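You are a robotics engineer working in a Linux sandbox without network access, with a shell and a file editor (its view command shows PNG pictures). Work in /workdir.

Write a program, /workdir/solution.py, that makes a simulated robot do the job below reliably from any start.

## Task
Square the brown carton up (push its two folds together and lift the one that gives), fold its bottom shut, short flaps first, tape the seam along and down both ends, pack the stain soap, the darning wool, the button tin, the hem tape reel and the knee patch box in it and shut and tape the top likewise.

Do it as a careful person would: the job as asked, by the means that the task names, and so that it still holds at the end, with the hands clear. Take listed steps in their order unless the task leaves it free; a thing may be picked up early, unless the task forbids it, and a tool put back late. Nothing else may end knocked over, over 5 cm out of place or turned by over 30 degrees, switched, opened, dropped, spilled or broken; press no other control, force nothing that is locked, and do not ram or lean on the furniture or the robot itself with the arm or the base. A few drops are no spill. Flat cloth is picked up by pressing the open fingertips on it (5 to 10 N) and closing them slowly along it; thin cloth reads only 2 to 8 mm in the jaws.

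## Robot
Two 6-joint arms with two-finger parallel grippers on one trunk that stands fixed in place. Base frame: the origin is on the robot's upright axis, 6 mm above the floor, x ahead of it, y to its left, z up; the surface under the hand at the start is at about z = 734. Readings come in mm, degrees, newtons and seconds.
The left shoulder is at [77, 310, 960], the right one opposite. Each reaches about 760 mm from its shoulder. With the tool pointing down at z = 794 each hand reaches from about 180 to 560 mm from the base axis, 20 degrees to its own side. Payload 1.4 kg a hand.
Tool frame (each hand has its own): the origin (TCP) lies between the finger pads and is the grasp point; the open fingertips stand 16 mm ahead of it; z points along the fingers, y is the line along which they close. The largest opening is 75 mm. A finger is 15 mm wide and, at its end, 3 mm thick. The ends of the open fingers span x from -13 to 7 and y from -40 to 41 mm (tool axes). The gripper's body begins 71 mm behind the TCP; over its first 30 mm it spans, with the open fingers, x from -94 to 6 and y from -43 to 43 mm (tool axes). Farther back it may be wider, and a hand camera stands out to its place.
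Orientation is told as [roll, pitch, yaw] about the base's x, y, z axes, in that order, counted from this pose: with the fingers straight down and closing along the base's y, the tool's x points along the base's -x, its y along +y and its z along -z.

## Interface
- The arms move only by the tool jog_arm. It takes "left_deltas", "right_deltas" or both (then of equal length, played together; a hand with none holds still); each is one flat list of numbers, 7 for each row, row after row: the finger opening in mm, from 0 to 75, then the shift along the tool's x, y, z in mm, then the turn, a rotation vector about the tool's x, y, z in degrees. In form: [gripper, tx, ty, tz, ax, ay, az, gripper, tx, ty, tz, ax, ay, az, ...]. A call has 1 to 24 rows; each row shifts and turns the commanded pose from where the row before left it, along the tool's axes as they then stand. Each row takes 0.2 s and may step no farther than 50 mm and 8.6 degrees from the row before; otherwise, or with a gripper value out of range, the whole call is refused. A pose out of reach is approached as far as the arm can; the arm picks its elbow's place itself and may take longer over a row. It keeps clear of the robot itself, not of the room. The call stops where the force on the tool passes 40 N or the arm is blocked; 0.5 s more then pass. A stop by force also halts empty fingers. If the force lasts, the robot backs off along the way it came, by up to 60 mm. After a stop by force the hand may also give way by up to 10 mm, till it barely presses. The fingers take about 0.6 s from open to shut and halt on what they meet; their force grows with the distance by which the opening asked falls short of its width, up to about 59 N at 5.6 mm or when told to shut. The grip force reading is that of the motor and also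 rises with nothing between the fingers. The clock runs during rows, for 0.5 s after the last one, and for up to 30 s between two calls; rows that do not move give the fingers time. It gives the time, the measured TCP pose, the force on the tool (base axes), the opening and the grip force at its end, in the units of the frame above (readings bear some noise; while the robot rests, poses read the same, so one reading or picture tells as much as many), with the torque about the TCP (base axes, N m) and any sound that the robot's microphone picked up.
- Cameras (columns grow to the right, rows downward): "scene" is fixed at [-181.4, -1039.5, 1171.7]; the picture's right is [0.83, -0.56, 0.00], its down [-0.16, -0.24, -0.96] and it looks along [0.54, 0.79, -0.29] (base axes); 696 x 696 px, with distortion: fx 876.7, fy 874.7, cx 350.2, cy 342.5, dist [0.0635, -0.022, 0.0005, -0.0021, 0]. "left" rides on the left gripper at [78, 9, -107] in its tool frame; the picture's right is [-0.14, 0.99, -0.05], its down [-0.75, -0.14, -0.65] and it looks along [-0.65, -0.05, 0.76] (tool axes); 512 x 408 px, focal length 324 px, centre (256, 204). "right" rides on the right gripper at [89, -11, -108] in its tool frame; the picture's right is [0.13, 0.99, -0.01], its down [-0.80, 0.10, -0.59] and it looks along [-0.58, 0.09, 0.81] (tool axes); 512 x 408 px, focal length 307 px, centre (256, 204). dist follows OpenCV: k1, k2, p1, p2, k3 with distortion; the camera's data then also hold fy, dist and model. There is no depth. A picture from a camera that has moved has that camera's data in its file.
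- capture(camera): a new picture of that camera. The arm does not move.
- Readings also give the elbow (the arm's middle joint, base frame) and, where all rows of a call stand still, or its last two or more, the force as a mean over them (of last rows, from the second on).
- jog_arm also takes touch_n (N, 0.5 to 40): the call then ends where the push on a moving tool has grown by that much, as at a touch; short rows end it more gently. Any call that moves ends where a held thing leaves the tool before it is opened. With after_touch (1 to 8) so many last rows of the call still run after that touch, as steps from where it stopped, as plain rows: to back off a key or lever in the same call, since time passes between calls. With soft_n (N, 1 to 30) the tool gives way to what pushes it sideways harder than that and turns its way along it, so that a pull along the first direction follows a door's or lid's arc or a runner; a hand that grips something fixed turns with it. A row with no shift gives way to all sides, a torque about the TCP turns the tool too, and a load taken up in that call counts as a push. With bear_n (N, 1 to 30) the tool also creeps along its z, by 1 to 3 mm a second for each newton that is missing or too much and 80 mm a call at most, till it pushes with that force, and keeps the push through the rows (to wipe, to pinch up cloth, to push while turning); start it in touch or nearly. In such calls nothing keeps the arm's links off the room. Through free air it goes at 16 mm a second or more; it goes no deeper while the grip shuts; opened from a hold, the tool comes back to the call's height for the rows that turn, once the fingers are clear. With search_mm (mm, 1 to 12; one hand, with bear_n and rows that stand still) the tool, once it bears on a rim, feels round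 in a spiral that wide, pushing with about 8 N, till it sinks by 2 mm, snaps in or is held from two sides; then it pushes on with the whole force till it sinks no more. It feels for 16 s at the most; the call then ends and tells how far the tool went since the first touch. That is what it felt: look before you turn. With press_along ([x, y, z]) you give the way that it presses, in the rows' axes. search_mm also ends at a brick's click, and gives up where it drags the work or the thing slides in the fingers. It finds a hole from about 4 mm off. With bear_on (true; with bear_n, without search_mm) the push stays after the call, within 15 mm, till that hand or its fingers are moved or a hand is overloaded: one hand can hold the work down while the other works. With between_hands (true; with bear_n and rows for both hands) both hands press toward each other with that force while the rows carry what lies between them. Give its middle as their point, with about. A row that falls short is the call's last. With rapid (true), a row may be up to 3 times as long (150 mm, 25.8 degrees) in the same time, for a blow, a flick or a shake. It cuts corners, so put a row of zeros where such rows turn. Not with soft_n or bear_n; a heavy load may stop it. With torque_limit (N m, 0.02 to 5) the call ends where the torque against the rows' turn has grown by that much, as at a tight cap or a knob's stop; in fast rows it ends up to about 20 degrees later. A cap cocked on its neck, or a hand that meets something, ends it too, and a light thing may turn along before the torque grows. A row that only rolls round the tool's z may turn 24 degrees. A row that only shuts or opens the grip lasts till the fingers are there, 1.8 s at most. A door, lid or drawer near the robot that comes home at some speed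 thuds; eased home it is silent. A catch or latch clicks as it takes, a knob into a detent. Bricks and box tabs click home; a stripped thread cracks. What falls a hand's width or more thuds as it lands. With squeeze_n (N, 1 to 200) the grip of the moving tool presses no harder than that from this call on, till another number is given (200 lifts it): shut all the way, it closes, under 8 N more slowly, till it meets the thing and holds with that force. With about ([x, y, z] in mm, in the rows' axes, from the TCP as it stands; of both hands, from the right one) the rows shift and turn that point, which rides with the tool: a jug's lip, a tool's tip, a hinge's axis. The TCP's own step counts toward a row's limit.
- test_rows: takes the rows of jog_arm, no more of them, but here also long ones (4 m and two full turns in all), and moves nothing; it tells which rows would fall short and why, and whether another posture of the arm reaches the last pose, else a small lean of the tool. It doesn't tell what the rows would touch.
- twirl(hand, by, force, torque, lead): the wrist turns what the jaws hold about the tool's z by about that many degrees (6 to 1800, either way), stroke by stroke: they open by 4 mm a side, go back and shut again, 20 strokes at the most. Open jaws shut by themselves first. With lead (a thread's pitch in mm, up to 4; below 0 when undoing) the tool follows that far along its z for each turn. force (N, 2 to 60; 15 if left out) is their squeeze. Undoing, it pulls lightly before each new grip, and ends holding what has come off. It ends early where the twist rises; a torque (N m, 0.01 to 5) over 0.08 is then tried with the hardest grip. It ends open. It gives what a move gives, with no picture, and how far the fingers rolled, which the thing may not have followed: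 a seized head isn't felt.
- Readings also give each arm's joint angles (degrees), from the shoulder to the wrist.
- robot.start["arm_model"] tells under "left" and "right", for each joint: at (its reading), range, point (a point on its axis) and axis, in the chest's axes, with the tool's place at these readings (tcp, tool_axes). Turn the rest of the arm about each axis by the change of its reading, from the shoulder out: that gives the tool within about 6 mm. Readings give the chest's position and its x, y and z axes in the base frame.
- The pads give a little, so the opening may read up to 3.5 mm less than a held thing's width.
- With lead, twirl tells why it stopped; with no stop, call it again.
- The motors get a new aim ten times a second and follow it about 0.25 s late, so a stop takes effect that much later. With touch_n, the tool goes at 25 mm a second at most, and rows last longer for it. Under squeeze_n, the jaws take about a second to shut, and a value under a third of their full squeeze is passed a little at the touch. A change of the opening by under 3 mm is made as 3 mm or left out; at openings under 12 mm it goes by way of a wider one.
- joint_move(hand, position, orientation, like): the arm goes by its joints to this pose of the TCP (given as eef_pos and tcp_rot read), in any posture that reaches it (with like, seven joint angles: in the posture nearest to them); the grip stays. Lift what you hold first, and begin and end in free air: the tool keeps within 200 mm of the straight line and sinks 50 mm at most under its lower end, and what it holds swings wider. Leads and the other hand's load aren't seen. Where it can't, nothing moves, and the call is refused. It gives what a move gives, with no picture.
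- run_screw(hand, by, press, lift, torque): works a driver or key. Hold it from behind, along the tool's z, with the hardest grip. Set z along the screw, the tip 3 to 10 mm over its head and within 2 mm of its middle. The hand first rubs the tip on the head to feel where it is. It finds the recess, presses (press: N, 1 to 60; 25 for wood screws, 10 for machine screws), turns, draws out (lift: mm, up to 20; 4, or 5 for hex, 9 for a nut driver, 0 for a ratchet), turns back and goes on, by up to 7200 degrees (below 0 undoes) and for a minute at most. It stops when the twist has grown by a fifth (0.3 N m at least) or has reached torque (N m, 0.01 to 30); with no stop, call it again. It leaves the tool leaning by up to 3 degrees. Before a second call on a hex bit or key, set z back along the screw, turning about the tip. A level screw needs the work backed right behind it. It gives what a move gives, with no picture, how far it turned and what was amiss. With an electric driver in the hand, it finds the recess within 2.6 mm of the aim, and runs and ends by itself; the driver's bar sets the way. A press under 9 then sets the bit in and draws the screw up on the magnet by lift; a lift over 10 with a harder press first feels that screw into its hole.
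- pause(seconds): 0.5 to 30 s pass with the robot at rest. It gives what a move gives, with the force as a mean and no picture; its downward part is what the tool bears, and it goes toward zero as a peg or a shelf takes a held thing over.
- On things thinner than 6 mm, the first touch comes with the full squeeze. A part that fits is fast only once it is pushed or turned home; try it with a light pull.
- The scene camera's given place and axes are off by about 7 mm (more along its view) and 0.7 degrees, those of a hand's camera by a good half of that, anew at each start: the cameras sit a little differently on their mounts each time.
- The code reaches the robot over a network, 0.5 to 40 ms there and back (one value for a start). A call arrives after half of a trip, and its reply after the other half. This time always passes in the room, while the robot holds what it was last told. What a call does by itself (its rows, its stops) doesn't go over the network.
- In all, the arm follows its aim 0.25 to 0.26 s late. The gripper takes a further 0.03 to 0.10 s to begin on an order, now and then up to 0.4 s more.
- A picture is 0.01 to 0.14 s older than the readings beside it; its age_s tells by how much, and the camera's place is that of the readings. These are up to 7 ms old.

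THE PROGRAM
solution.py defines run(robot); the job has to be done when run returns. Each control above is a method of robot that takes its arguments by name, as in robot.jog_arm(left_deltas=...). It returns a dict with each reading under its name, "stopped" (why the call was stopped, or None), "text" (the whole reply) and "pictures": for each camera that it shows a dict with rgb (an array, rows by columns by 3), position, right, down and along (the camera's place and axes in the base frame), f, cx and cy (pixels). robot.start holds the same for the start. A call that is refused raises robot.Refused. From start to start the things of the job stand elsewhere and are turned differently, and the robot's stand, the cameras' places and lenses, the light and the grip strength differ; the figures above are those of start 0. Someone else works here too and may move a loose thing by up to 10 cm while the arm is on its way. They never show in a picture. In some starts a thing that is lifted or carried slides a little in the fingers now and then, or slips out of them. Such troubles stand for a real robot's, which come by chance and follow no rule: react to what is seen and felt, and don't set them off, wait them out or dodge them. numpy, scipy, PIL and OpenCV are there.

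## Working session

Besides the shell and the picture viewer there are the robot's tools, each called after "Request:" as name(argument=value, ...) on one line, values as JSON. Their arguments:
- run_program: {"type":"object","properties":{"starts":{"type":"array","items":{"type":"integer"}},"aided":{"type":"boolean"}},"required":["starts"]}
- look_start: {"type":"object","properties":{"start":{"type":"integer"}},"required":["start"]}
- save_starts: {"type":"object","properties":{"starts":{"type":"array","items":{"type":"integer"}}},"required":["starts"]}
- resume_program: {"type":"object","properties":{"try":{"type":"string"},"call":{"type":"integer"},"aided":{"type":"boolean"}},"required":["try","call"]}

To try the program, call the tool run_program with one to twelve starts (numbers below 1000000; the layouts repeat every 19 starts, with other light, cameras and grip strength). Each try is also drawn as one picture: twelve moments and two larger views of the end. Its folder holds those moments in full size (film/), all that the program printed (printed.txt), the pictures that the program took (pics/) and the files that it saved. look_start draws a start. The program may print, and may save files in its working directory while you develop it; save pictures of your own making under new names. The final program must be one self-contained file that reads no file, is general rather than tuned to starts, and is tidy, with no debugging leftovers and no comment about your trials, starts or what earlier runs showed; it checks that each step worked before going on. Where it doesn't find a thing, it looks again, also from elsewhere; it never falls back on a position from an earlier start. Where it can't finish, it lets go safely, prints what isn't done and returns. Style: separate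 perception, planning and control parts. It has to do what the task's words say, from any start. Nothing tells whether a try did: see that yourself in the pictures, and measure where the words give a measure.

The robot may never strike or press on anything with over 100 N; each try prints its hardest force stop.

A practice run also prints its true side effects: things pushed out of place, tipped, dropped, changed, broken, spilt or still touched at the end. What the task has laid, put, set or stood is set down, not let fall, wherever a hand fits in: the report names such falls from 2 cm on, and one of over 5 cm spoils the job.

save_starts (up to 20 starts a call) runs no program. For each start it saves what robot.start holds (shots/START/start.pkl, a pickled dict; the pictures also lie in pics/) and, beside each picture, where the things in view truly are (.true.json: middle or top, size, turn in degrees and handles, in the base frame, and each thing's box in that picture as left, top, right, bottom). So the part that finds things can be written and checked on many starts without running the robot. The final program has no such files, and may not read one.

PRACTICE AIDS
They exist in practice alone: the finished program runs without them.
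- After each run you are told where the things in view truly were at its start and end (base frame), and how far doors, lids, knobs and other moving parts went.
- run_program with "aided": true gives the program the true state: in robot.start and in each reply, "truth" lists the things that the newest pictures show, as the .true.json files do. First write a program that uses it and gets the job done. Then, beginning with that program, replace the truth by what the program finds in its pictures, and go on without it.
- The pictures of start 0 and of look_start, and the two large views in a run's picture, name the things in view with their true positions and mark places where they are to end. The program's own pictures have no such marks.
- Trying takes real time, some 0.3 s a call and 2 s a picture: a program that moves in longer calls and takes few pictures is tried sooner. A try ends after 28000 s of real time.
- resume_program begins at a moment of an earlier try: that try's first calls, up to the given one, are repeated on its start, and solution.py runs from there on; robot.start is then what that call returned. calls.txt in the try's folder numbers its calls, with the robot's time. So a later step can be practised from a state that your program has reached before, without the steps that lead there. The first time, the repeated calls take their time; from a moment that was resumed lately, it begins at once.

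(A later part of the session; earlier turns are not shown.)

Request:
run_program(starts=[204,205,206,207,208,209,210,211,212,213])

```text
start 204: the program ran to its end; ended at 1804 s after 871 calls; force stops 0; side effects: none; picture: runs/109_start204/film.png
truly, at the start (base frame, mm): brown carton middle [452.0, -244.0, 732.0], turned -97.0 degrees; stain soap middle [427.0, 4.0, 751.0], turned -117.0 degrees; brown carton inside top [408.0, -238.0, 809.0], turned -97.0 degrees; darning wool middle [366.0, 94.0, 757.0], turned 21.0 degrees; button tin middle [332.0, 18.0, 750.0], turned 147.0 degrees; hem tape reel middle [457.0, 77.0, 751.0], turned 128.0 degrees; knee patch box middle [536.0, -22.0, 748.0], turned -85.0 degrees; brown carton left bottom flap middle [372.0, -198.0, 739.0], turned to 0.0 degrees (shut 90.0, open 0.0); brown carton front bottom flap middle [364.0, -232.0, 732.0], turned to 0.0 degrees (shut 90.0, open 0.0); goods board middle [448.0, 28.0, 734.0], turned -104.0 degrees; brown carton left wall middle [456.0, -209.0, 739.0], turned to 2.0 degrees (shut 90.0, open 0.0); brown carton back bottom flap middle [344.0, -381.0, 742.0], turned to 0.0 degrees (shut 90.0, open 0.0); brown carton right bottom flap middle [344.0, -416.0, 735.0], turned to -0.0 degrees (shut 90.0, open 0.0); brown carton back wall middle [433.0, -392.0, 742.0], turned to 178.0 degrees (shut 90.0, open 0.0); brown carton left top flap middle [541.0, -220.0, 739.0], turned to 0.0 degrees (shut 90.0, open 0.0); brown carton right wall middle [428.0, -427.0, 735.0], turned to 2.0 degrees (shut 90.0, open 0.0)
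truly, at the end (base frame, mm): brown carton middle [484.0, -271.0, 783.0], turned 177.0 degrees; brown carton right top flap middle [412.0, -188.0, 830.0], turned to 90.1 degrees (shut 90.0, open 0.0); brown carton front top flap middle [486.0, -233.0, 834.0], turned to 90.3 degrees (shut 90.0, open 0.0); brown carton right wall middle [373.0, -188.0, 783.0], turned to 87.4 degrees (shut 90.0, open 0.0); brown carton back top flap middle [484.0, -156.0, 834.0], turned to 90.3 degrees (shut 90.0, open 0.0); red tape gun middle [337.0, -640.0, 760.0], turned -13.0 degrees; brown carton front bottom flap middle [486.0, -233.0, 732.0], turned to 90.0 degrees (shut 90.0, open 0.0)
truly, parts that move: brown carton left bottom flap turns from 90 (shut) to 0 (open) degrees: 0 at the start, 0 to 151.9 on the way, 89.7 at the end; brown carton front bottom flap turns from 90 (shut) to 0 (open) degrees: 0 at the start, -2.6 to 90.3 on the way, 90 at the end; brown carton left wall turns from 90 (shut) to 0 (open) degrees: 2 at the start, 2 to 135 on the way, 87.4 at the end; brown carton back bottom flap turns from 90 (shut) to 0 (open) degrees: 0 at the start, -18.6 to 90.4 on the way, 90 at the end; brown carton right bottom flap turns from 90 (shut) to 0 (open) degrees: -0 at the start, -0 to 151.5 on the way, 89.7 at the end; brown carton back wall turns from 90 (shut) to 0 (open) degrees: 178 at the start, 45 to 178 on the way, 92.6 at the end; brown carton left top flap turns from 90 (shut) to 0 (open) degrees: 0 at the start, -1.1 to 147.8 on the way, 90.1 at the end; brown carton right wall turns from 90 (shut) to 0 (open) degrees: 2 at the start, 2 to 135 on the way, 87.4 at the end
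The carton is packed and sealed.

start 205: the program ran to its end; ended at 1949 s after 929 calls; force stops 0; side effects: none; picture: runs/109_start205/film.png
truly, at the start (base frame, mm): brown carton middle [484.0, -26.0, 741.0], turned -86.0 degrees; stain soap middle [343.0, 260.0, 759.0], turned 78.0 degrees; brown carton inside top [440.0, -29.0, 817.0], turned -86.0 degrees; darning wool middle [426.0, 162.0, 765.0], turned -151.0 degrees; button tin middle [346.0, 158.0, 758.0], turned -164.0 degrees; hem tape reel middle [424.0, 247.0, 759.0], turned 105.0 degrees; knee patch box middle [516.0, 197.0, 756.0], turned -19.0 degrees; brown carton left bottom flap middle [397.0, 3.0, 747.0], turned to 0.0 degrees (shut 90.0, open 0.0); brown carton front bottom flap middle [396.0, -33.0, 741.0], turned to 0.0 degrees (shut 90.0, open 0.0); brown carton back bottom flap middle [407.0, -182.0, 750.0], turned to 0.0 degrees (shut 90.0, open 0.0); goods board middle [433.0, 205.0, 742.0], turned -84.0 degrees; brown carton left wall middle [481.0, 9.0, 747.0], turned to 2.0 degrees (shut 90.0, open 0.0); brown carton right bottom flap middle [414.0, -217.0, 743.0], turned to -0.0 degrees (shut 90.0, open 0.0); brown carton back wall middle [496.0, -175.0, 750.0], turned to 178.0 degrees (shut 90.0, open 0.0); brown carton right wall middle [499.0, -210.0, 743.0], turned to 2.0 degrees (shut 90.0, open 0.0); brown carton left top flap middle [566.0, 16.0, 747.0], turned to 0.0 degrees (shut 90.0, open 0.0)
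truly, at the end (base frame, mm): brown carton middle [448.0, -78.0, 791.0], turned 4.0 degrees; brown carton left top flap middle [383.0, -158.0, 837.0], turned to 91.6 degrees (shut 90.0, open 0.0); brown carton back top flap middle [463.0, -193.0, 842.0], turned to 90.3 degrees (shut 90.0, open 0.0); goods board middle [433.0, 205.0, 742.0], turned -84.0 degrees; brown carton left wall middle [345.0, -163.0, 791.0], turned to 87.4 degrees (shut 90.0, open 0.0); brown carton back wall middle [465.0, -231.0, 791.0], turned to 92.6 degrees (shut 90.0, open 0.0); brown carton front top flap middle [451.0, -116.0, 842.0], turned to 90.3 degrees (shut 90.0, open 0.0); red tape gun middle [541.0, -471.0, 768.0], turned 3.0 degrees
truly, parts that move: brown carton left bottom flap turns from 90 (shut) to 0 (open) degrees: 0 at the start, 0 to 156 on the way, 89.7 at the end; brown carton front bottom flap turns from 90 (shut) to 0 (open) degrees: 0 at the start, -2.7 to 90.4 on the way, 90 at the end; brown carton back bottom flap turns from 90 (shut) to 0 (open) degrees: 0 at the start, -10 to 90.4 on the way, 90 at the end; brown carton left wall turns from 90 (shut) to 0 (open) degrees: 2 at the start, 2 to 135 on the way, 87.4 at the end; brown carton right bottom flap turns from 90 (shut) to 0 (open) degrees: -0 at the start, -0 to 154.3 on the way, 89.7 at the end; brown carton back wall turns from 90 (shut) to 0 (open) degrees: 178 at the start, 45 to 178 on the way, 92.6 at the end; brown carton right wall turns from 90 (shut) to 0 (open) degrees: 2 at the start, 2 to 135 on the way, 87.4 at the end; brown carton left top flap turns from 90 (shut) to 0 (open) degrees: 0 at the start, -15.5 to 152.9 on the way, 91.6 at the end
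Setback: the fingers missed the flap.
The carton is packed and sealed.

start 206: the program ran to its end; ended at 1136 s after 571 calls; force stops 0; side effects: none; picture: runs/109_start206/film.png
truly, at the start (base frame, mm): brown carton middle [509.0, -170.0, 751.0], turned -62.0 degrees; stain soap middle [485.0, 70.0, 769.0], turned -114.0 degrees; brown carton inside top [470.0, -192.0, 827.0], turned -62.0 degrees; darning wool middle [406.0, 144.0, 775.0], turned -109.0 degrees; button tin middle [380.0, 80.0, 768.0], turned 62.0 degrees; hem tape reel middle [519.0, 144.0, 769.0], turned 68.0 degrees; knee patch box middle [599.0, 106.0, 766.0], turned 24.0 degrees; brown carton left bottom flap middle [417.0, -180.0, 757.0], turned to 0.0 degrees (shut 90.0, open 0.0); brown carton front bottom flap middle [431.0, -213.0, 751.0], turned to 0.0 degrees (shut 90.0, open 0.0); goods board middle [496.0, 116.0, 752.0], turned -90.0 degrees; brown carton left wall middle [492.0, -139.0, 757.0], turned to 2.0 degrees (shut 90.0, open 0.0); brown carton left top flap middle [567.0, -99.0, 757.0], turned to 0.0 degrees (shut 90.0, open 0.0); brown carton back bottom flap middle [502.0, -344.0, 760.0], turned to 0.0 degrees (shut 90.0, open 0.0); brown carton front top flap middle [587.0, -128.0, 751.0], turned to 0.0 degrees (shut 90.0, open 0.0); brown carton back wall middle [580.0, -302.0, 760.0], turned to 178.0 degrees (shut 90.0, open 0.0); brown carton right bottom flap middle [522.0, -373.0, 753.0], turned to -0.0 degrees (shut 90.0, open 0.0)
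truly, at the end (base frame, mm): brown carton middle [473.0, -115.0, 875.0], turned 175.0 degrees; stain soap middle [485.0, 70.0, 769.0], turned -114.0 degrees; brown carton inside top [467.0, -191.0, 920.0], turned 175.0 degrees; darning wool middle [406.0, 144.0, 775.0], turned -109.0 degrees; button tin middle [380.0, 80.0, 768.0], turned 62.0 degrees; hem tape reel middle [519.0, 144.0, 769.0], turned 68.0 degrees; brown carton right bottom flap middle [390.0, -186.0, 921.0], turned to 91.0 degrees (shut 90.0, open 0.0); brown carton back bottom flap middle [457.0, -229.0, 926.0], turned to 90.3 degrees (shut 90.0, open 0.0); brown carton back wall middle [454.0, -267.0, 875.0], turned to 92.5 degrees (shut 90.0, open 0.0); brown carton right wall middle [352.0, -182.0, 875.0], turned to 87.5 degrees (shut 90.0, open 0.0); brown carton front bottom flap middle [470.0, -153.0, 926.0], turned to 90.4 degrees (shut 90.0, open 0.0); brown carton back top flap middle [454.0, -266.0, 786.0], turned to 1.2 degrees (shut 90.0, open 0.0); brown carton right top flap middle [352.0, -182.0, 790.0], turned to -0.0 degrees (shut 90.0, open 0.0); red tape gun middle [452.0, -532.0, 778.0], turned -31.0 degrees; brown carton left wall middle [575.0, -200.0, 875.0], turned to 87.5 degrees (shut 90.0, open 0.0); goods board middle [496.0, 116.0, 752.0], turned -90.0 degrees
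truly, parts that move: brown carton left bottom flap turns from 90 (shut) to 0 (open) degrees: 0 at the start, -0.4 to 152 on the way, 91.9 at the end; brown carton front bottom flap turns from 90 (shut) to 0 (open) degrees: 0 at the start, -4.8 to 90.4 on the way, 90.4 at the end; brown carton left wall turns from 90 (shut) to 0 (open) degrees: 2 at the start, 2 to 135 on the way, 87.5 at the end; brown carton left top flap turns from 90 (shut) to 0 (open) degrees: 0 at the start, 0 to 1.8 on the way, 1.1 at the end; brown carton back bottom flap turns from 90 (shut) to 0 (open) degrees: 0 at the start, -11.8 to 90.4 on the way, 90.3 at the end; brown carton front top flap turns from 90 (shut) to 0 (open) degrees: 0 at the start, -0.2 to 1.9 on the way, 1.2 at the end; brown carton back wall turns from 90 (shut) to 0 (open) degrees: 178 at the start, 45 to 178 on the way, 92.5 at the end; brown carton right bottom flap turns from 90 (shut) to 0 (open) degrees: -0 at the start, -0 to 151.9 on the way, 91 at the end
Setback: the tape was not heard to run down the near end and to part there.
Setback: the tape was not heard to run down the near end and to part there.
Setback: the tape was not heard to run down the near end and to part there.
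Not done: tape the bottom, turn the carton over, pack the goods, fold the top shut, tape the top (the tape does not hold).

start 207: the program ran to its end; ended at 2007 s after 923 calls; force stops 0; side effects: none; picture: runs/109_start207/film.png
truly, at the start (base frame, mm): stain soap middle [552.0, 25.0, 770.0], turned 116.0 degrees; brown carton inside top [416.0, -274.0, 828.0], turned -82.0 degrees; darning wool middle [460.0, -3.0, 776.0], turned 54.0 degrees; button tin middle [363.0, 1.0, 769.0], turned -107.0 degrees; hem tape reel middle [461.0, 111.0, 770.0], turned 20.0 degrees; knee patch box middle [378.0, 88.0, 767.0], turned -180.0 degrees; brown carton left bottom flap middle [372.0, -245.0, 758.0], turned to 0.0 degrees (shut 90.0, open 0.0); brown carton front bottom flap middle [372.0, -280.0, 752.0], turned to 0.0 degrees (shut 90.0, open 0.0); brown carton left wall middle [456.0, -234.0, 758.0], turned to 2.0 degrees (shut 90.0, open 0.0); brown carton back bottom flap middle [392.0, -429.0, 761.0], turned to 0.0 degrees (shut 90.0, open 0.0); brown carton right bottom flap middle [401.0, -463.0, 754.0], turned to -0.0 degrees (shut 90.0, open 0.0); brown carton back wall middle [480.0, -417.0, 761.0], turned to 178.0 degrees (shut 90.0, open 0.0); brown carton left top flap middle [540.0, -222.0, 758.0], turned to 0.0 degrees (shut 90.0, open 0.0); brown carton right wall middle [485.0, -452.0, 754.0], turned to 2.0 degrees (shut 90.0, open 0.0); brown carton front top flap middle [548.0, -257.0, 752.0], turned to 0.0 degrees (shut 90.0, open 0.0); brown carton back top flap middle [568.0, -405.0, 761.0], turned to 0.0 degrees (shut 90.0, open 0.0)
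truly, at the end (base frame, mm): brown carton middle [474.0, -104.0, 802.0], turned 0.0 degrees; brown carton left top flap middle [402.0, -181.0, 848.0], turned to 91.6 degrees (shut 90.0, open 0.0); brown carton back top flap middle [478.0, -220.0, 853.0], turned to 90.3 degrees (shut 90.0, open 0.0); brown carton left wall middle [364.0, -182.0, 802.0], turned to 88.8 degrees (shut 90.0, open 0.0); brown carton back wall middle [478.0, -258.0, 802.0], turned to 91.2 degrees (shut 90.0, open 0.0); brown carton front top flap middle [474.0, -142.0, 853.0], turned to 90.4 degrees (shut 90.0, open 0.0); red tape gun middle [402.0, -632.0, 779.0], turned -25.0 degrees; brown carton back bottom flap middle [478.0, -220.0, 752.0], turned to 90.0 degrees (shut 90.0, open 0.0)
truly, parts that move: brown carton left bottom flap turns from 90 (shut) to 0 (open) degrees: 0 at the start, -0.4 to 153.8 on the way, 89.7 at the end; brown carton front bottom flap turns from 90 (shut) to 0 (open) degrees: 0 at the start, -3.5 to 90.4 on the way, 90 at the end; brown carton left wall turns from 90 (shut) to 0 (open) degrees: 2 at the start, 2 to 135 on the way, 88.8 at the end; brown carton back bottom flap turns from 90 (shut) to 0 (open) degrees: 0 at the start, -10.5 to 90.4 on the way, 90 at the end; brown carton right bottom flap turns from 90 (shut) to 0 (open) degrees: -0 at the start, -0.1 to 151.5 on the way, 89.7 at the end; brown carton back wall turns from 90 (shut) to 0 (open) degrees: 178 at the start, 45 to 178 on the way, 91.2 at the end; brown carton left top flap turns from 90 (shut) to 0 (open) degrees: 0 at the start, -1 to 153.1 on the way, 91.6 at the end; brown carton right wall turns from 90 (shut) to 0 (open) degrees: 2 at the start, 2 to 135 on the way,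 88.8 at the end
Setback: the fingers did not get round the stain soap.
Setback: the fingers did not get round the stain soap.
The carton is packed and sealed.

start 208: the program ran to its end; ended at 1916 s after 892 calls; force stops 0; side effects: none; picture: runs/109_start208/film.png
truly, at the start (base frame, mm): brown carton middle [436.0, -278.0, 737.0], turned -91.0 degrees; stain soap middle [422.0, 54.0, 756.0], turned -92.0 degrees; brown carton inside top [391.0, -277.0, 814.0], turned -91.0 degrees; darning wool middle [478.0, -37.0, 762.0], turned -136.0 degrees; button tin middle [393.0, -18.0, 755.0], turned 170.0 degrees; hem tape reel middle [502.0, 55.0, 756.0], turned 165.0 degrees; knee patch box middle [588.0, -9.0, 753.0], turned 116.0 degrees; brown carton left bottom flap middle [351.0, -242.0, 744.0], turned to 0.0 degrees (shut 90.0, open 0.0); brown carton front bottom flap middle [347.0, -277.0, 737.0], turned to 0.0 degrees (shut 90.0, open 0.0); brown carton left wall middle [436.0, -243.0, 744.0], turned to 2.0 degrees (shut 90.0, open 0.0); brown carton back bottom flap middle [345.0, -427.0, 747.0], turned to 0.0 degrees (shut 90.0, open 0.0); brown carton back wall middle [434.0, -428.0, 747.0], turned to 178.0 degrees (shut 90.0, open 0.0); brown carton right bottom flap middle [349.0, -462.0, 740.0], turned to -0.0 degrees (shut 90.0, open 0.0); brown carton left top flap middle [521.0, -244.0, 744.0], turned to 0.0 degrees (shut 90.0, open 0.0); brown carton front top flap middle [525.0, -279.0, 737.0], turned to 0.0 degrees (shut 90.0, open 0.0); brown carton right wall middle [434.0, -463.0, 740.0], turned to 2.0 degrees (shut 90.0, open 0.0)
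truly, at the end (base frame, mm): brown carton middle [487.0, -291.0, 788.0], turned 174.0 degrees; brown carton right top flap middle [418.0, -206.0, 835.0], turned to 90.1 degrees (shut 90.0, open 0.0); brown carton front top flap middle [490.0, -253.0, 839.0], turned to 90.3 degrees (shut 90.0, open 0.0); brown carton right wall middle [380.0, -203.0, 788.0], turned to 87.4 degrees (shut 90.0, open 0.0); brown carton back top flap middle [491.0, -176.0, 839.0], turned to 90.3 degrees (shut 90.0, open 0.0); red tape gun middle [322.0, -655.0, 765.0], turned -7.0 degrees; brown carton front bottom flap middle [490.0, -253.0, 737.0], turned to 90.0 degrees (shut 90.0, open 0.0)
truly, parts that move: brown carton left bottom flap turns from 90 (shut) to 0 (open) degrees: 0 at the start, 0 to 153.5 on the way, 89.7 at the end; brown carton front bottom flap turns from 90 (shut) to 0 (open) degrees: 0 at the start, -2.4 to 90.3 on the way, 90 at the end; brown carton left wall turns from 90 (shut) to 0 (open) degrees: 2 at the start, 2 to 135 on the way, 87.4 at the end; brown carton back bottom flap turns from 90 (shut) to 0 (open) degrees: 0 at the start, -16.8 to 90.4 on the way, 90 at the end; brown carton back wall turns from 90 (shut) to 0 (open) degrees: 178 at the start, 45 to 178 on the way, 92.6 at the end; brown carton right bottom flap turns from 90 (shut) to 0 (open) degrees: -0 at the start, -0 to 152.5 on the way, 89.7 at the end; brown carton left top flap turns from 90 (shut) to 0 (open) degrees: 0 at the start, 0 to 147.8 on the way, 90.1 at the end; brown carton front top flap turns from 90 (shut) to 0 (open) degrees: 0 at the start, -1.5 to 90.3 on the way, 90.3 at the end
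The carton is packed and sealed.

start 209: the program ran to its end; ended at 1956 s after 876 calls; force stops 0; side effects: parcel soap was dropped, not set down; stain soap was let fall 20 cm into its place; picture: runs/109_start209/film.png
truly, at the start (base frame, mm): stain soap middle [551.0, 109.0, 752.0], turned -174.0 degrees; brown carton inside top [454.0, -152.0, 811.0], turned -72.0 degrees; darning wool middle [459.0, 69.0, 758.0], turned 110.0 degrees; button tin middle [356.0, 53.0, 752.0], turned -112.0 degrees; hem tape reel middle [458.0, 171.0, 752.0], turned 121.0 degrees; knee patch box middle [358.0, 139.0, 749.0], turned -122.0 degrees; brown carton left bottom flap middle [405.0, -131.0, 741.0], turned to 0.0 degrees (shut 90.0, open 0.0); brown carton front bottom flap middle [412.0, -166.0, 734.0], turned to 0.0 degrees (shut 90.0, open 0.0); brown carton back bottom flap middle [458.0, -308.0, 743.0], turned to 0.0 degrees (shut 90.0, open 0.0); brown carton left wall middle [486.0, -105.0, 741.0], turned to 2.0 degrees (shut 90.0, open 0.0); brown carton right bottom flap middle [472.0, -341.0, 737.0], turned to -0.0 degrees (shut 90.0, open 0.0); brown carton back wall middle [542.0, -281.0, 743.0], turned to 178.0 degrees (shut 90.0, open 0.0); brown carton right wall middle [553.0, -315.0, 737.0], turned to 2.0 degrees (shut 90.0, open 0.0); brown carton left top flap middle [567.0, -79.0, 741.0], turned to 0.0 degrees (shut 90.0, open 0.0); brown carton front top flap middle [581.0, -111.0, 734.0], turned to 0.0 degrees (shut 90.0, open 0.0); brown carton back top flap middle [627.0, -254.0, 743.0], turned to 0.0 degrees (shut 90.0, open 0.0)
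truly, at the end (base frame, mm): brown carton middle [461.0, -222.0, 785.0], turned -89.0 degrees; darning wool middle [366.0, -188.0, 770.0], turned -51.0 degrees; hem tape reel middle [336.0, -147.0, 768.0], turned -111.0 degrees; knee patch box middle [357.0, 140.0, 749.0], turned -122.0 degrees; brown carton right top flap middle [387.0, -339.0, 870.0], turned to -1.5 degrees (shut 90.0, open 0.0); brown carton back top flap middle [307.0, -232.0, 874.0], turned to -1.5 degrees (shut 90.0, open 0.0); brown carton right wall middle [387.0, -339.0, 785.0], turned to 87.5 degrees (shut 90.0, open 0.0); brown carton front top flap middle [462.0, -222.0, 874.0], turned to -1.4 degrees (shut 90.0, open 0.0); brown carton back wall middle [308.0, -232.0, 785.0], turned to 92.5 degrees (shut 90.0, open 0.0); brown carton left top flap middle [382.0, -114.0, 870.0], turned to -0.7 degrees (shut 90.0, open 0.0); brown carton back bottom flap middle [346.0, -231.0, 734.0], turned to 90.0 degrees (shut 90.0, open 0.0); brown carton left wall middle [382.0, -115.0, 785.0], turned to 87.5 degrees (shut 90.0, open 0.0); red tape gun middle [491.0, -558.0, 761.0], turned -7.0 degrees; goods board middle [461.0, 111.0, 735.0], turned -85.0 degrees
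truly, parts that move: brown carton left bottom flap turns from 90 (shut) to 0 (open) degrees: 0 at the start, 0 to 153.4 on the way, 89.7 at the end; brown carton front bottom flap turns from 90 (shut) to 0 (open) degrees: 0 at the start, -5.3 to 90.4 on the way, 90 at the end; brown carton back bottom flap turns from 90 (shut) to 0 (open) degrees: 0 at the start, -10 to 90.4 on the way, 90 at the end; brown carton left wall turns from 90 (shut) to 0 (open) degrees: 2 at the start, 2 to 135 on the way, 87.5 at the end; brown carton right bottom flap turns from 90 (shut) to 0 (open) degrees: -0 at the start, -0 to 151 on the way, 89.7 at the end; brown carton back wall turns from 90 (shut) to 0 (open) degrees: 178 at the start, 45 to 178 on the way, 92.5 at the end; brown carton right wall turns from 90 (shut) to 0 (open) degrees: 2 at the start, 2 to 135 on the way, 87.5 at the end; brown carton left top flap turns from 90 (shut) to 0 (open) degrees: 0 at the start, -0.7 to 0 on the way, -0.7 at the end
Setback: a move was cut short (stopped in row 14 (right hand): the held thing left the tool; the commanded pose is now the measured one).
Setback: the darning wool met something on its way down.
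Setback: the darning wool met something on its way down.
Setback: the fingers did not get round the hem tape reel.
Setback: the hem tape reel met something on its way down.
Setback: the hem tape reel met something on its way down.
Setback: the hem tape reel met something on its way down.
Setback: the hem tape reel met something on its way down.
Setback: the hem tape reel met something on its way down.
Setback: the hem tape reel met something on its way down.
Setback: the hem tape reel met something on its way down.
Setback: the hem tape reel met something on its way down.
Setback: the hem tape reel met something on its way down.
Not done: pack the goods, fold the top shut, tape the top (the hem tape reel is not in the carton).

start 210: the program ran to its end; ended at 1902 s after 900 calls; force stops 0; side effects: none; picture: runs/109_start210/film.png
truly, at the start (base frame, mm): stain soap middle [466.0, 32.0, 768.0], turned -96.0 degrees; brown carton inside top [409.0, -153.0, 826.0], turned -117.0 degrees; darning wool middle [561.0, 55.0, 774.0], turned 8.0 degrees; button tin middle [335.0, 49.0, 767.0], turned 97.0 degrees; hem tape reel middle [454.0, 135.0, 768.0], turned -34.0 degrees; knee patch box middle [373.0, 132.0, 765.0], turned -39.0 degrees; brown carton front bottom flap middle [370.0, -133.0, 750.0], turned to 0.0 degrees (shut 90.0, open 0.0); brown carton left bottom flap middle [389.0, -104.0, 756.0], turned to 0.0 degrees (shut 90.0, open 0.0); brown carton back bottom flap middle [302.0, -267.0, 759.0], turned to 0.0 degrees (shut 90.0, open 0.0); brown carton right bottom flap middle [290.0, -300.0, 752.0], turned to -0.0 degrees (shut 90.0, open 0.0); brown carton left wall middle [465.0, -142.0, 756.0], turned to 2.0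 degrees (shut 90.0, open 0.0); brown carton back wall middle [381.0, -307.0, 759.0], turned to 178.0 degrees (shut 90.0, open 0.0); brown carton right wall middle [365.0, -339.0, 752.0], turned to 2.0 degrees (shut 90.0, open 0.0); brown carton left top flap middle [541.0, -181.0, 756.0], turned to 0.0 degrees (shut 90.0, open 0.0); brown carton front top flap middle [528.0, -214.0, 750.0], turned to 0.0 degrees (shut 90.0, open 0.0); brown carton back top flap middle [460.0, -348.0, 759.0], turned to 0.0 degrees (shut 90.0, open 0.0)
truly, at the end (base frame, mm): brown carton middle [473.0, -270.0, 800.0], turned -179.0 degrees; brown carton right top flap middle [395.0, -193.0, 847.0], turned to 90.1 degrees (shut 90.0, open 0.0); brown carton front top flap middle [473.0, -232.0, 851.0], turned to 90.3 degrees (shut 90.0, open 0.0); brown carton right wall middle [357.0, -195.0, 800.0], turned to 87.4 degrees (shut 90.0, open 0.0); brown carton back top flap middle [465.0, -155.0, 851.0], turned to 90.3 degrees (shut 90.0, open 0.0); red tape gun middle [399.0, -594.0, 777.0], turned -2.0 degrees; brown carton front bottom flap middle [473.0, -232.0, 750.0], turned to 90.0 degrees (shut 90.0, open 0.0); goods board middle [457.0, 82.0, 751.0], turned -94.0 degrees; brown carton back wall middle [464.0, -117.0, 800.0], turned to 92.6 degrees (shut 90.0, open 0.0)
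truly, parts that move: brown carton front bottom flap turns from 90 (shut) to 0 (open) degrees: 0 at the start, -1.8 to 90.4 on the way, 90 at the end; brown carton left bottom flap turns from 90 (shut) to 0 (open) degrees: 0 at the start, -1.9 to 153.3 on the way, 89.7 at the end; brown carton back bottom flap turns from 90 (shut) to 0 (open) degrees: 0 at the start, -11.6 to 90.4 on the way, 90 at the end; brown carton right bottom flap turns from 90 (shut) to 0 (open) degrees: -0 at the start, -0.4 to 152.9 on the way, 89.7 at the end; brown carton left wall turns from 90 (shut) to 0 (open) degrees: 2 at the start, 2 to 135 on the way, 87.4 at the end; brown carton back wall turns from 90 (shut) to 0 (open) degrees: 178 at the start, 45 to 178 on the way, 92.6 at the end; brown carton right wall turns from 90 (shut) to 0 (open) degrees: 2 at the start, 2 to 135 on the way, 87.4 at the end; brown carton left top flap turns from 90 (shut) to 0 (open) degrees: 0 at the start, -0.8 to 152.3 on the way, 90.3 at the end
The carton is packed and sealed.

start 211: the program ran to its end; ended at 1981 s after 954 calls; force stops 0; side effects: none; picture: runs/109_start211/film.png
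truly, at the start (base frame, mm): stain soap middle [464.0, 35.0, 752.0], turned -59.0 degrees; brown carton inside top [449.0, -172.0, 811.0], turned -104.0 degrees; darning wool middle [369.0, 96.0, 758.0], turned -112.0 degrees; button tin middle [374.0, 11.0, 752.0], turned 32.0 degrees; hem tape reel middle [453.0, 136.0, 752.0], turned 9.0 degrees; knee patch box middle [564.0, 79.0, 749.0], turned -171.0 degrees; brown carton front bottom flap middle [406.0, -162.0, 734.0], turned to 0.0 degrees (shut 90.0, open 0.0); brown carton left bottom flap middle [418.0, -128.0, 741.0], turned to 0.0 degrees (shut 90.0, open 0.0); brown carton back bottom flap middle [370.0, -307.0, 743.0], turned to 0.0 degrees (shut 90.0, open 0.0); brown carton right bottom flap middle [366.0, -342.0, 737.0], turned to -0.0 degrees (shut 90.0, open 0.0); brown carton left wall middle [500.0, -148.0, 741.0], turned to 2.0 degrees (shut 90.0, open 0.0); brown carton back wall middle [457.0, -328.0, 743.0], turned to 178.0 degrees (shut 90.0, open 0.0); brown carton right wall middle [448.0, -362.0, 737.0], turned to 2.0 degrees (shut 90.0, open 0.0); brown carton left top flap middle [583.0, -168.0, 741.0], turned to 0.0 degrees (shut 90.0, open 0.0); brown carton front top flap middle [578.0, -203.0, 734.0], turned to 0.0 degrees (shut 90.0, open 0.0); goods board middle [472.0, 73.0, 735.0], turned -75.0 degrees
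truly, at the end (base frame, mm): brown carton middle [461.0, -80.0, 785.0], turned 3.0 degrees; brown carton left top flap middle [395.0, -159.0, 831.0], turned to 90.2 degrees (shut 90.0, open 0.0); brown carton back top flap middle [475.0, -194.0, 835.0], turned to 90.3 degrees (shut 90.0, open 0.0); brown carton left wall middle [357.0, -163.0, 785.0], turned to 87.4 degrees (shut 90.0, open 0.0); brown carton back wall middle [477.0, -233.0, 785.0], turned to 92.6 degrees (shut 90.0, open 0.0); red tape gun middle [429.0, -590.0, 761.0], turned -1.0 degrees; brown carton front top flap middle [463.0, -118.0, 835.0], turned to 90.3 degrees (shut 90.0, open 0.0); brown carton back bottom flap middle [475.0, -194.0, 734.0], turned to 90.0 degrees (shut 90.0, open 0.0)
truly, parts that move: brown carton front bottom flap turns from 90 (shut) to 0 (open) degrees: 0 at the start, -3.8 to 90.4 on the way, 90 at the end; brown carton left bottom flap turns from 90 (shut) to 0 (open) degrees: 0 at the start, 0 to 151.9 on the way, 89.7 at the end; brown carton back bottom flap turns from 90 (shut) to 0 (open) degrees: 0 at the start, -16.7 to 90.4 on the way, 90 at the end; brown carton right bottom flap turns from 90 (shut) to 0 (open) degrees: -0 at the start, -0 to 151.4 on the way, 89.7 at the end; brown carton left wall turns from 90 (shut) to 0 (open) degrees: 2 at the start, 2 to 135 on the way, 87.4 at the end; brown carton back wall turns from 90 (shut) to 0 (open) degrees: 178 at the start, 45 to 178 on the way, 92.6 at the end; brown carton right wall turns from 90 (shut) to 0 (open) degrees: 2 at the start, 2 to 135 on the way, 87.4 at the end; brown carton left top flap turns from 90 (shut) to 0 (open) degrees: 0 at the start, 0 to 151 on the way, 90.2 at the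 end
Setback: the tape was not heard to run down the near end and to part there.
The carton is packed and sealed.

start 212: the program ran to its end; ended at 955 s after 427 calls; force stops 1, the hardest at 40 N; side effects: none; picture: runs/109_start212/film.png
truly, at the start (base frame, mm): brown carton middle [419.0, -223.0, 737.0], turned -99.0 degrees; stain soap middle [578.0, 30.0, 756.0], turned 43.0 degrees; brown carton inside top [375.0, -216.0, 814.0], turned -99.0 degrees; darning wool middle [480.0, -8.0, 762.0], turned 47.0 degrees; button tin middle [387.0, -15.0, 755.0], turned -169.0 degrees; hem tape reel middle [507.0, 75.0, 756.0], turned 131.0 degrees; knee patch box middle [390.0, 68.0, 753.0], turned -131.0 degrees; brown carton front bottom flap middle [332.0, -209.0, 737.0], turned to 0.0 degrees (shut 90.0, open 0.0); brown carton left bottom flap middle [341.0, -175.0, 744.0], turned to 0.0 degrees (shut 90.0, open 0.0); brown carton back bottom flap middle [307.0, -356.0, 747.0], turned to 0.0 degrees (shut 90.0, open 0.0); brown carton left wall middle [425.0, -188.0, 744.0], turned to 2.0 degrees (shut 90.0, open 0.0); brown carton back wall middle [395.0, -371.0, 747.0], turned to 178.0 degrees (shut 90.0, open 0.0); brown carton front top flap middle [507.0, -237.0, 737.0], turned to 0.0 degrees (shut 90.0, open 0.0); brown carton left top flap middle [509.0, -202.0, 744.0], turned to 0.0 degrees (shut 90.0, open 0.0); brown carton back top flap middle [483.0, -385.0, 747.0], turned to 0.0 degrees (shut 90.0, open 0.0); goods board middle [489.0, 31.0, 739.0], turned -82.0 degrees
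truly, at the end (base frame, mm): brown carton middle [470.0, -90.0, 862.0], turned 178.0 degrees; stain soap middle [578.0, 30.0, 756.0], turned 43.0 degrees; darning wool middle [480.0, -8.0, 762.0], turned 47.0 degrees; button tin middle [387.0, -15.0, 755.0], turned -169.0 degrees; hem tape reel middle [507.0, 75.0, 756.0], turned 131.0 degrees; knee patch box middle [390.0, 68.0, 753.0], turned -131.0 degrees; brown carton back bottom flap middle [460.0, -213.0, 936.0], turned to 53.3 degrees (shut 90.0, open 0.0); brown carton right bottom flap middle [391.0, -166.0, 909.0], turned to 90.1 degrees (shut 90.0, open 0.0); brown carton back wall middle [459.0, -244.0, 862.0], turned to 92.6 degrees (shut 90.0, open 0.0); brown carton right wall middle [353.0, -164.0, 862.0], turned to 87.4 degrees (shut 90.0, open 0.0); red tape gun middle [404.0, -451.0, 765.0], turned 49.0 degrees; brown carton front bottom flap middle [469.0, -121.0, 936.0], turned to 53.3 degrees (shut 90.0, open 0.0); brown carton left bottom flap middle [538.0, -168.0, 908.0], turned to 90.9 degrees (shut 90.0, open 0.0); brown carton right top flap middle [353.0, -163.0, 777.0], turned to -0.0 degrees (shut 90.0, open 0.0); brown carton left wall middle [576.0, -171.0, 862.0], turned to 87.4 degrees (shut 90.0, open 0.0)
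truly, parts that move: brown carton front bottom flap turns from 90 (shut) to 0 (open) degrees: 0 at the start, -3.2 to 90.4 on the way, 53.3 at the end; brown carton left bottom flap turns from 90 (shut) to 0 (open) degrees: 0 at the start, 0 to 152.3 on the way, 90.9 at the end; brown carton back bottom flap turns from 90 (shut) to 0 (open) degrees: 0 at the start, -19.8 to 90.3 on the way, 53.3 at the end; brown carton left wall turns from 90 (shut) to 0 (open) degrees: 2 at the start, 2 to 135 on the way, 87.4 at the end; brown carton back wall turns from 90 (shut) to 0 (open) degrees: 178 at the start, 45 to 178 on the way, 92.6 at the end; brown carton front top flap turns from 90 (shut) to 0 (open) degrees: 0 at the start, 0 to 3.3 on the way, 1.7 at the end; brown carton left top flap turns from 90 (shut) to 0 (open) degrees: 0 at the start, 0 to 0 on the way, -0 at the end; brown carton back top flap turns from 90 (shut) to 0 (open) degrees: 0 at the start, 0 to 6.3 on the way, 0.8 at the end
Setback: a move was cut short (stopped in row 4 (right hand): the force on the tool passed its limit at 40 N (the readings are from after the stop); the commanded pose is now the measured one).
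Setback: the gun was not brought to the carton.
Setback: the tape gun was not found.
Setback: the tape gun was not found.
Setback: the tape gun was not found.
Setback: the tape gun was not found.
Setback: the gun was not brought to the carton.
Setback: the tape gun was not found.
Setback: the tape gun was not found.
Setback: the tape gun was not found.
Setback: the tape gun was not found.
Setback: the gun was not brought to the carton.
Not done: tape the bottom, turn the carton over, pack the goods, fold the top shut, tape the top (the tape does not hold).

start 213: the program ran to its end; ended at 1872 s after 892 calls; force stops 0; side effects: none; picture: runs/109_start213/film.png
truly, at the start (base frame, mm): brown carton middle [520.0, -47.0, 742.0], turned -99.0 degrees; stain soap middle [547.0, 156.0, 761.0], turned -47.0 degrees; brown carton inside top [476.0, -40.0, 819.0], turned -99.0 degrees; darning wool middle [445.0, 144.0, 767.0], turned 94.0 degrees; button tin middle [357.0, 157.0, 760.0], turned 121.0 degrees; hem tape reel middle [463.0, 224.0, 761.0], turned -5.0 degrees; knee patch box middle [381.0, 236.0, 758.0], turned -175.0 degrees; goods board middle [451.0, 185.0, 744.0], turned -96.0 degrees; brown carton back bottom flap middle [409.0, -181.0, 752.0], turned to 0.0 degrees (shut 90.0, open 0.0); brown carton right bottom flap middle [407.0, -216.0, 745.0], turned to -0.0 degrees (shut 90.0, open 0.0); brown carton front bottom flap middle [433.0, -33.0, 742.0], turned to 0.0 degrees (shut 90.0, open 0.0); brown carton left bottom flap middle [442.0, 1.0, 749.0], turned to 0.0 degrees (shut 90.0, open 0.0); brown carton back wall middle [496.0, -195.0, 752.0], turned to 178.0 degrees (shut 90.0, open 0.0); brown carton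 right wall middle [490.0, -230.0, 745.0], turned to 2.0 degrees (shut 90.0, open 0.0); brown carton left wall middle [526.0, -12.0, 749.0], turned to 2.0 degrees (shut 90.0, open 0.0); brown carton back top flap middle [584.0, -209.0, 752.0], turned to 0.0 degrees (shut 90.0, open 0.0)
truly, at the end (base frame, mm): brown carton middle [479.0, -108.0, 793.0], turned -1.0 degrees; brown carton left top flap middle [407.0, -182.0, 840.0], turned to 90.2 degrees (shut 90.0, open 0.0); brown carton back top flap middle [484.0, -223.0, 844.0], turned to 90.3 degrees (shut 90.0, open 0.0); brown carton left wall middle [369.0, -183.0, 793.0], turned to 87.4 degrees (shut 90.0, open 0.0); brown carton back wall middle [483.0, -262.0, 793.0], turned to 92.6 degrees (shut 90.0, open 0.0); goods board middle [451.0, 185.0, 744.0], turned -96.0 degrees; brown carton front top flap middle [479.0, -146.0, 844.0], turned to 90.3 degrees (shut 90.0, open 0.0); brown carton right top flap middle [555.0, -188.0, 840.0], turned to 90.1 degrees (shut 90.0, open 0.0); red tape gun middle [548.0, -471.0, 770.0], turned 33.0 degrees; brown carton back bottom flap middle [484.0, -223.0, 742.0], turned to 90.0 degrees (shut 90.0, open 0.0)
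truly, parts that move: brown carton back bottom flap turns from 90 (shut) to 0 (open) degrees: 0 at the start, -10.7 to 90.3 on the way, 90 at the end; brown carton right bottom flap turns from 90 (shut) to 0 (open) degrees: -0 at the start, -0.1 to 151.9 on the way, 89.7 at the end; brown carton front bottom flap turns from 90 (shut) to 0 (open) degrees: 0 at the start, -4 to 90.4 on the way, 90 at the end; brown carton left bottom flap turns from 90 (shut) to 0 (open) degrees: 0 at the start, 0 to 152.8 on the way, 89.7 at the end; brown carton back wall turns from 90 (shut) to 0 (open) degrees: 178 at the start, 45 to 178 on the way, 92.6 at the end; brown carton right wall turns from 90 (shut) to 0 (open) degrees: 2 at the start, 2 to 135 on the way, 87.4 at the end; brown carton left wall turns from 90 (shut) to 0 (open) degrees: 2 at the start, 2 to 135 on the way, 87.4 at the end; brown carton back top flap turns from 90 (shut) to 0 (open) degrees: 0 at the start, -2.1 to 90.3 on the way, 90.3 at the end
The carton is packed and sealed.
```

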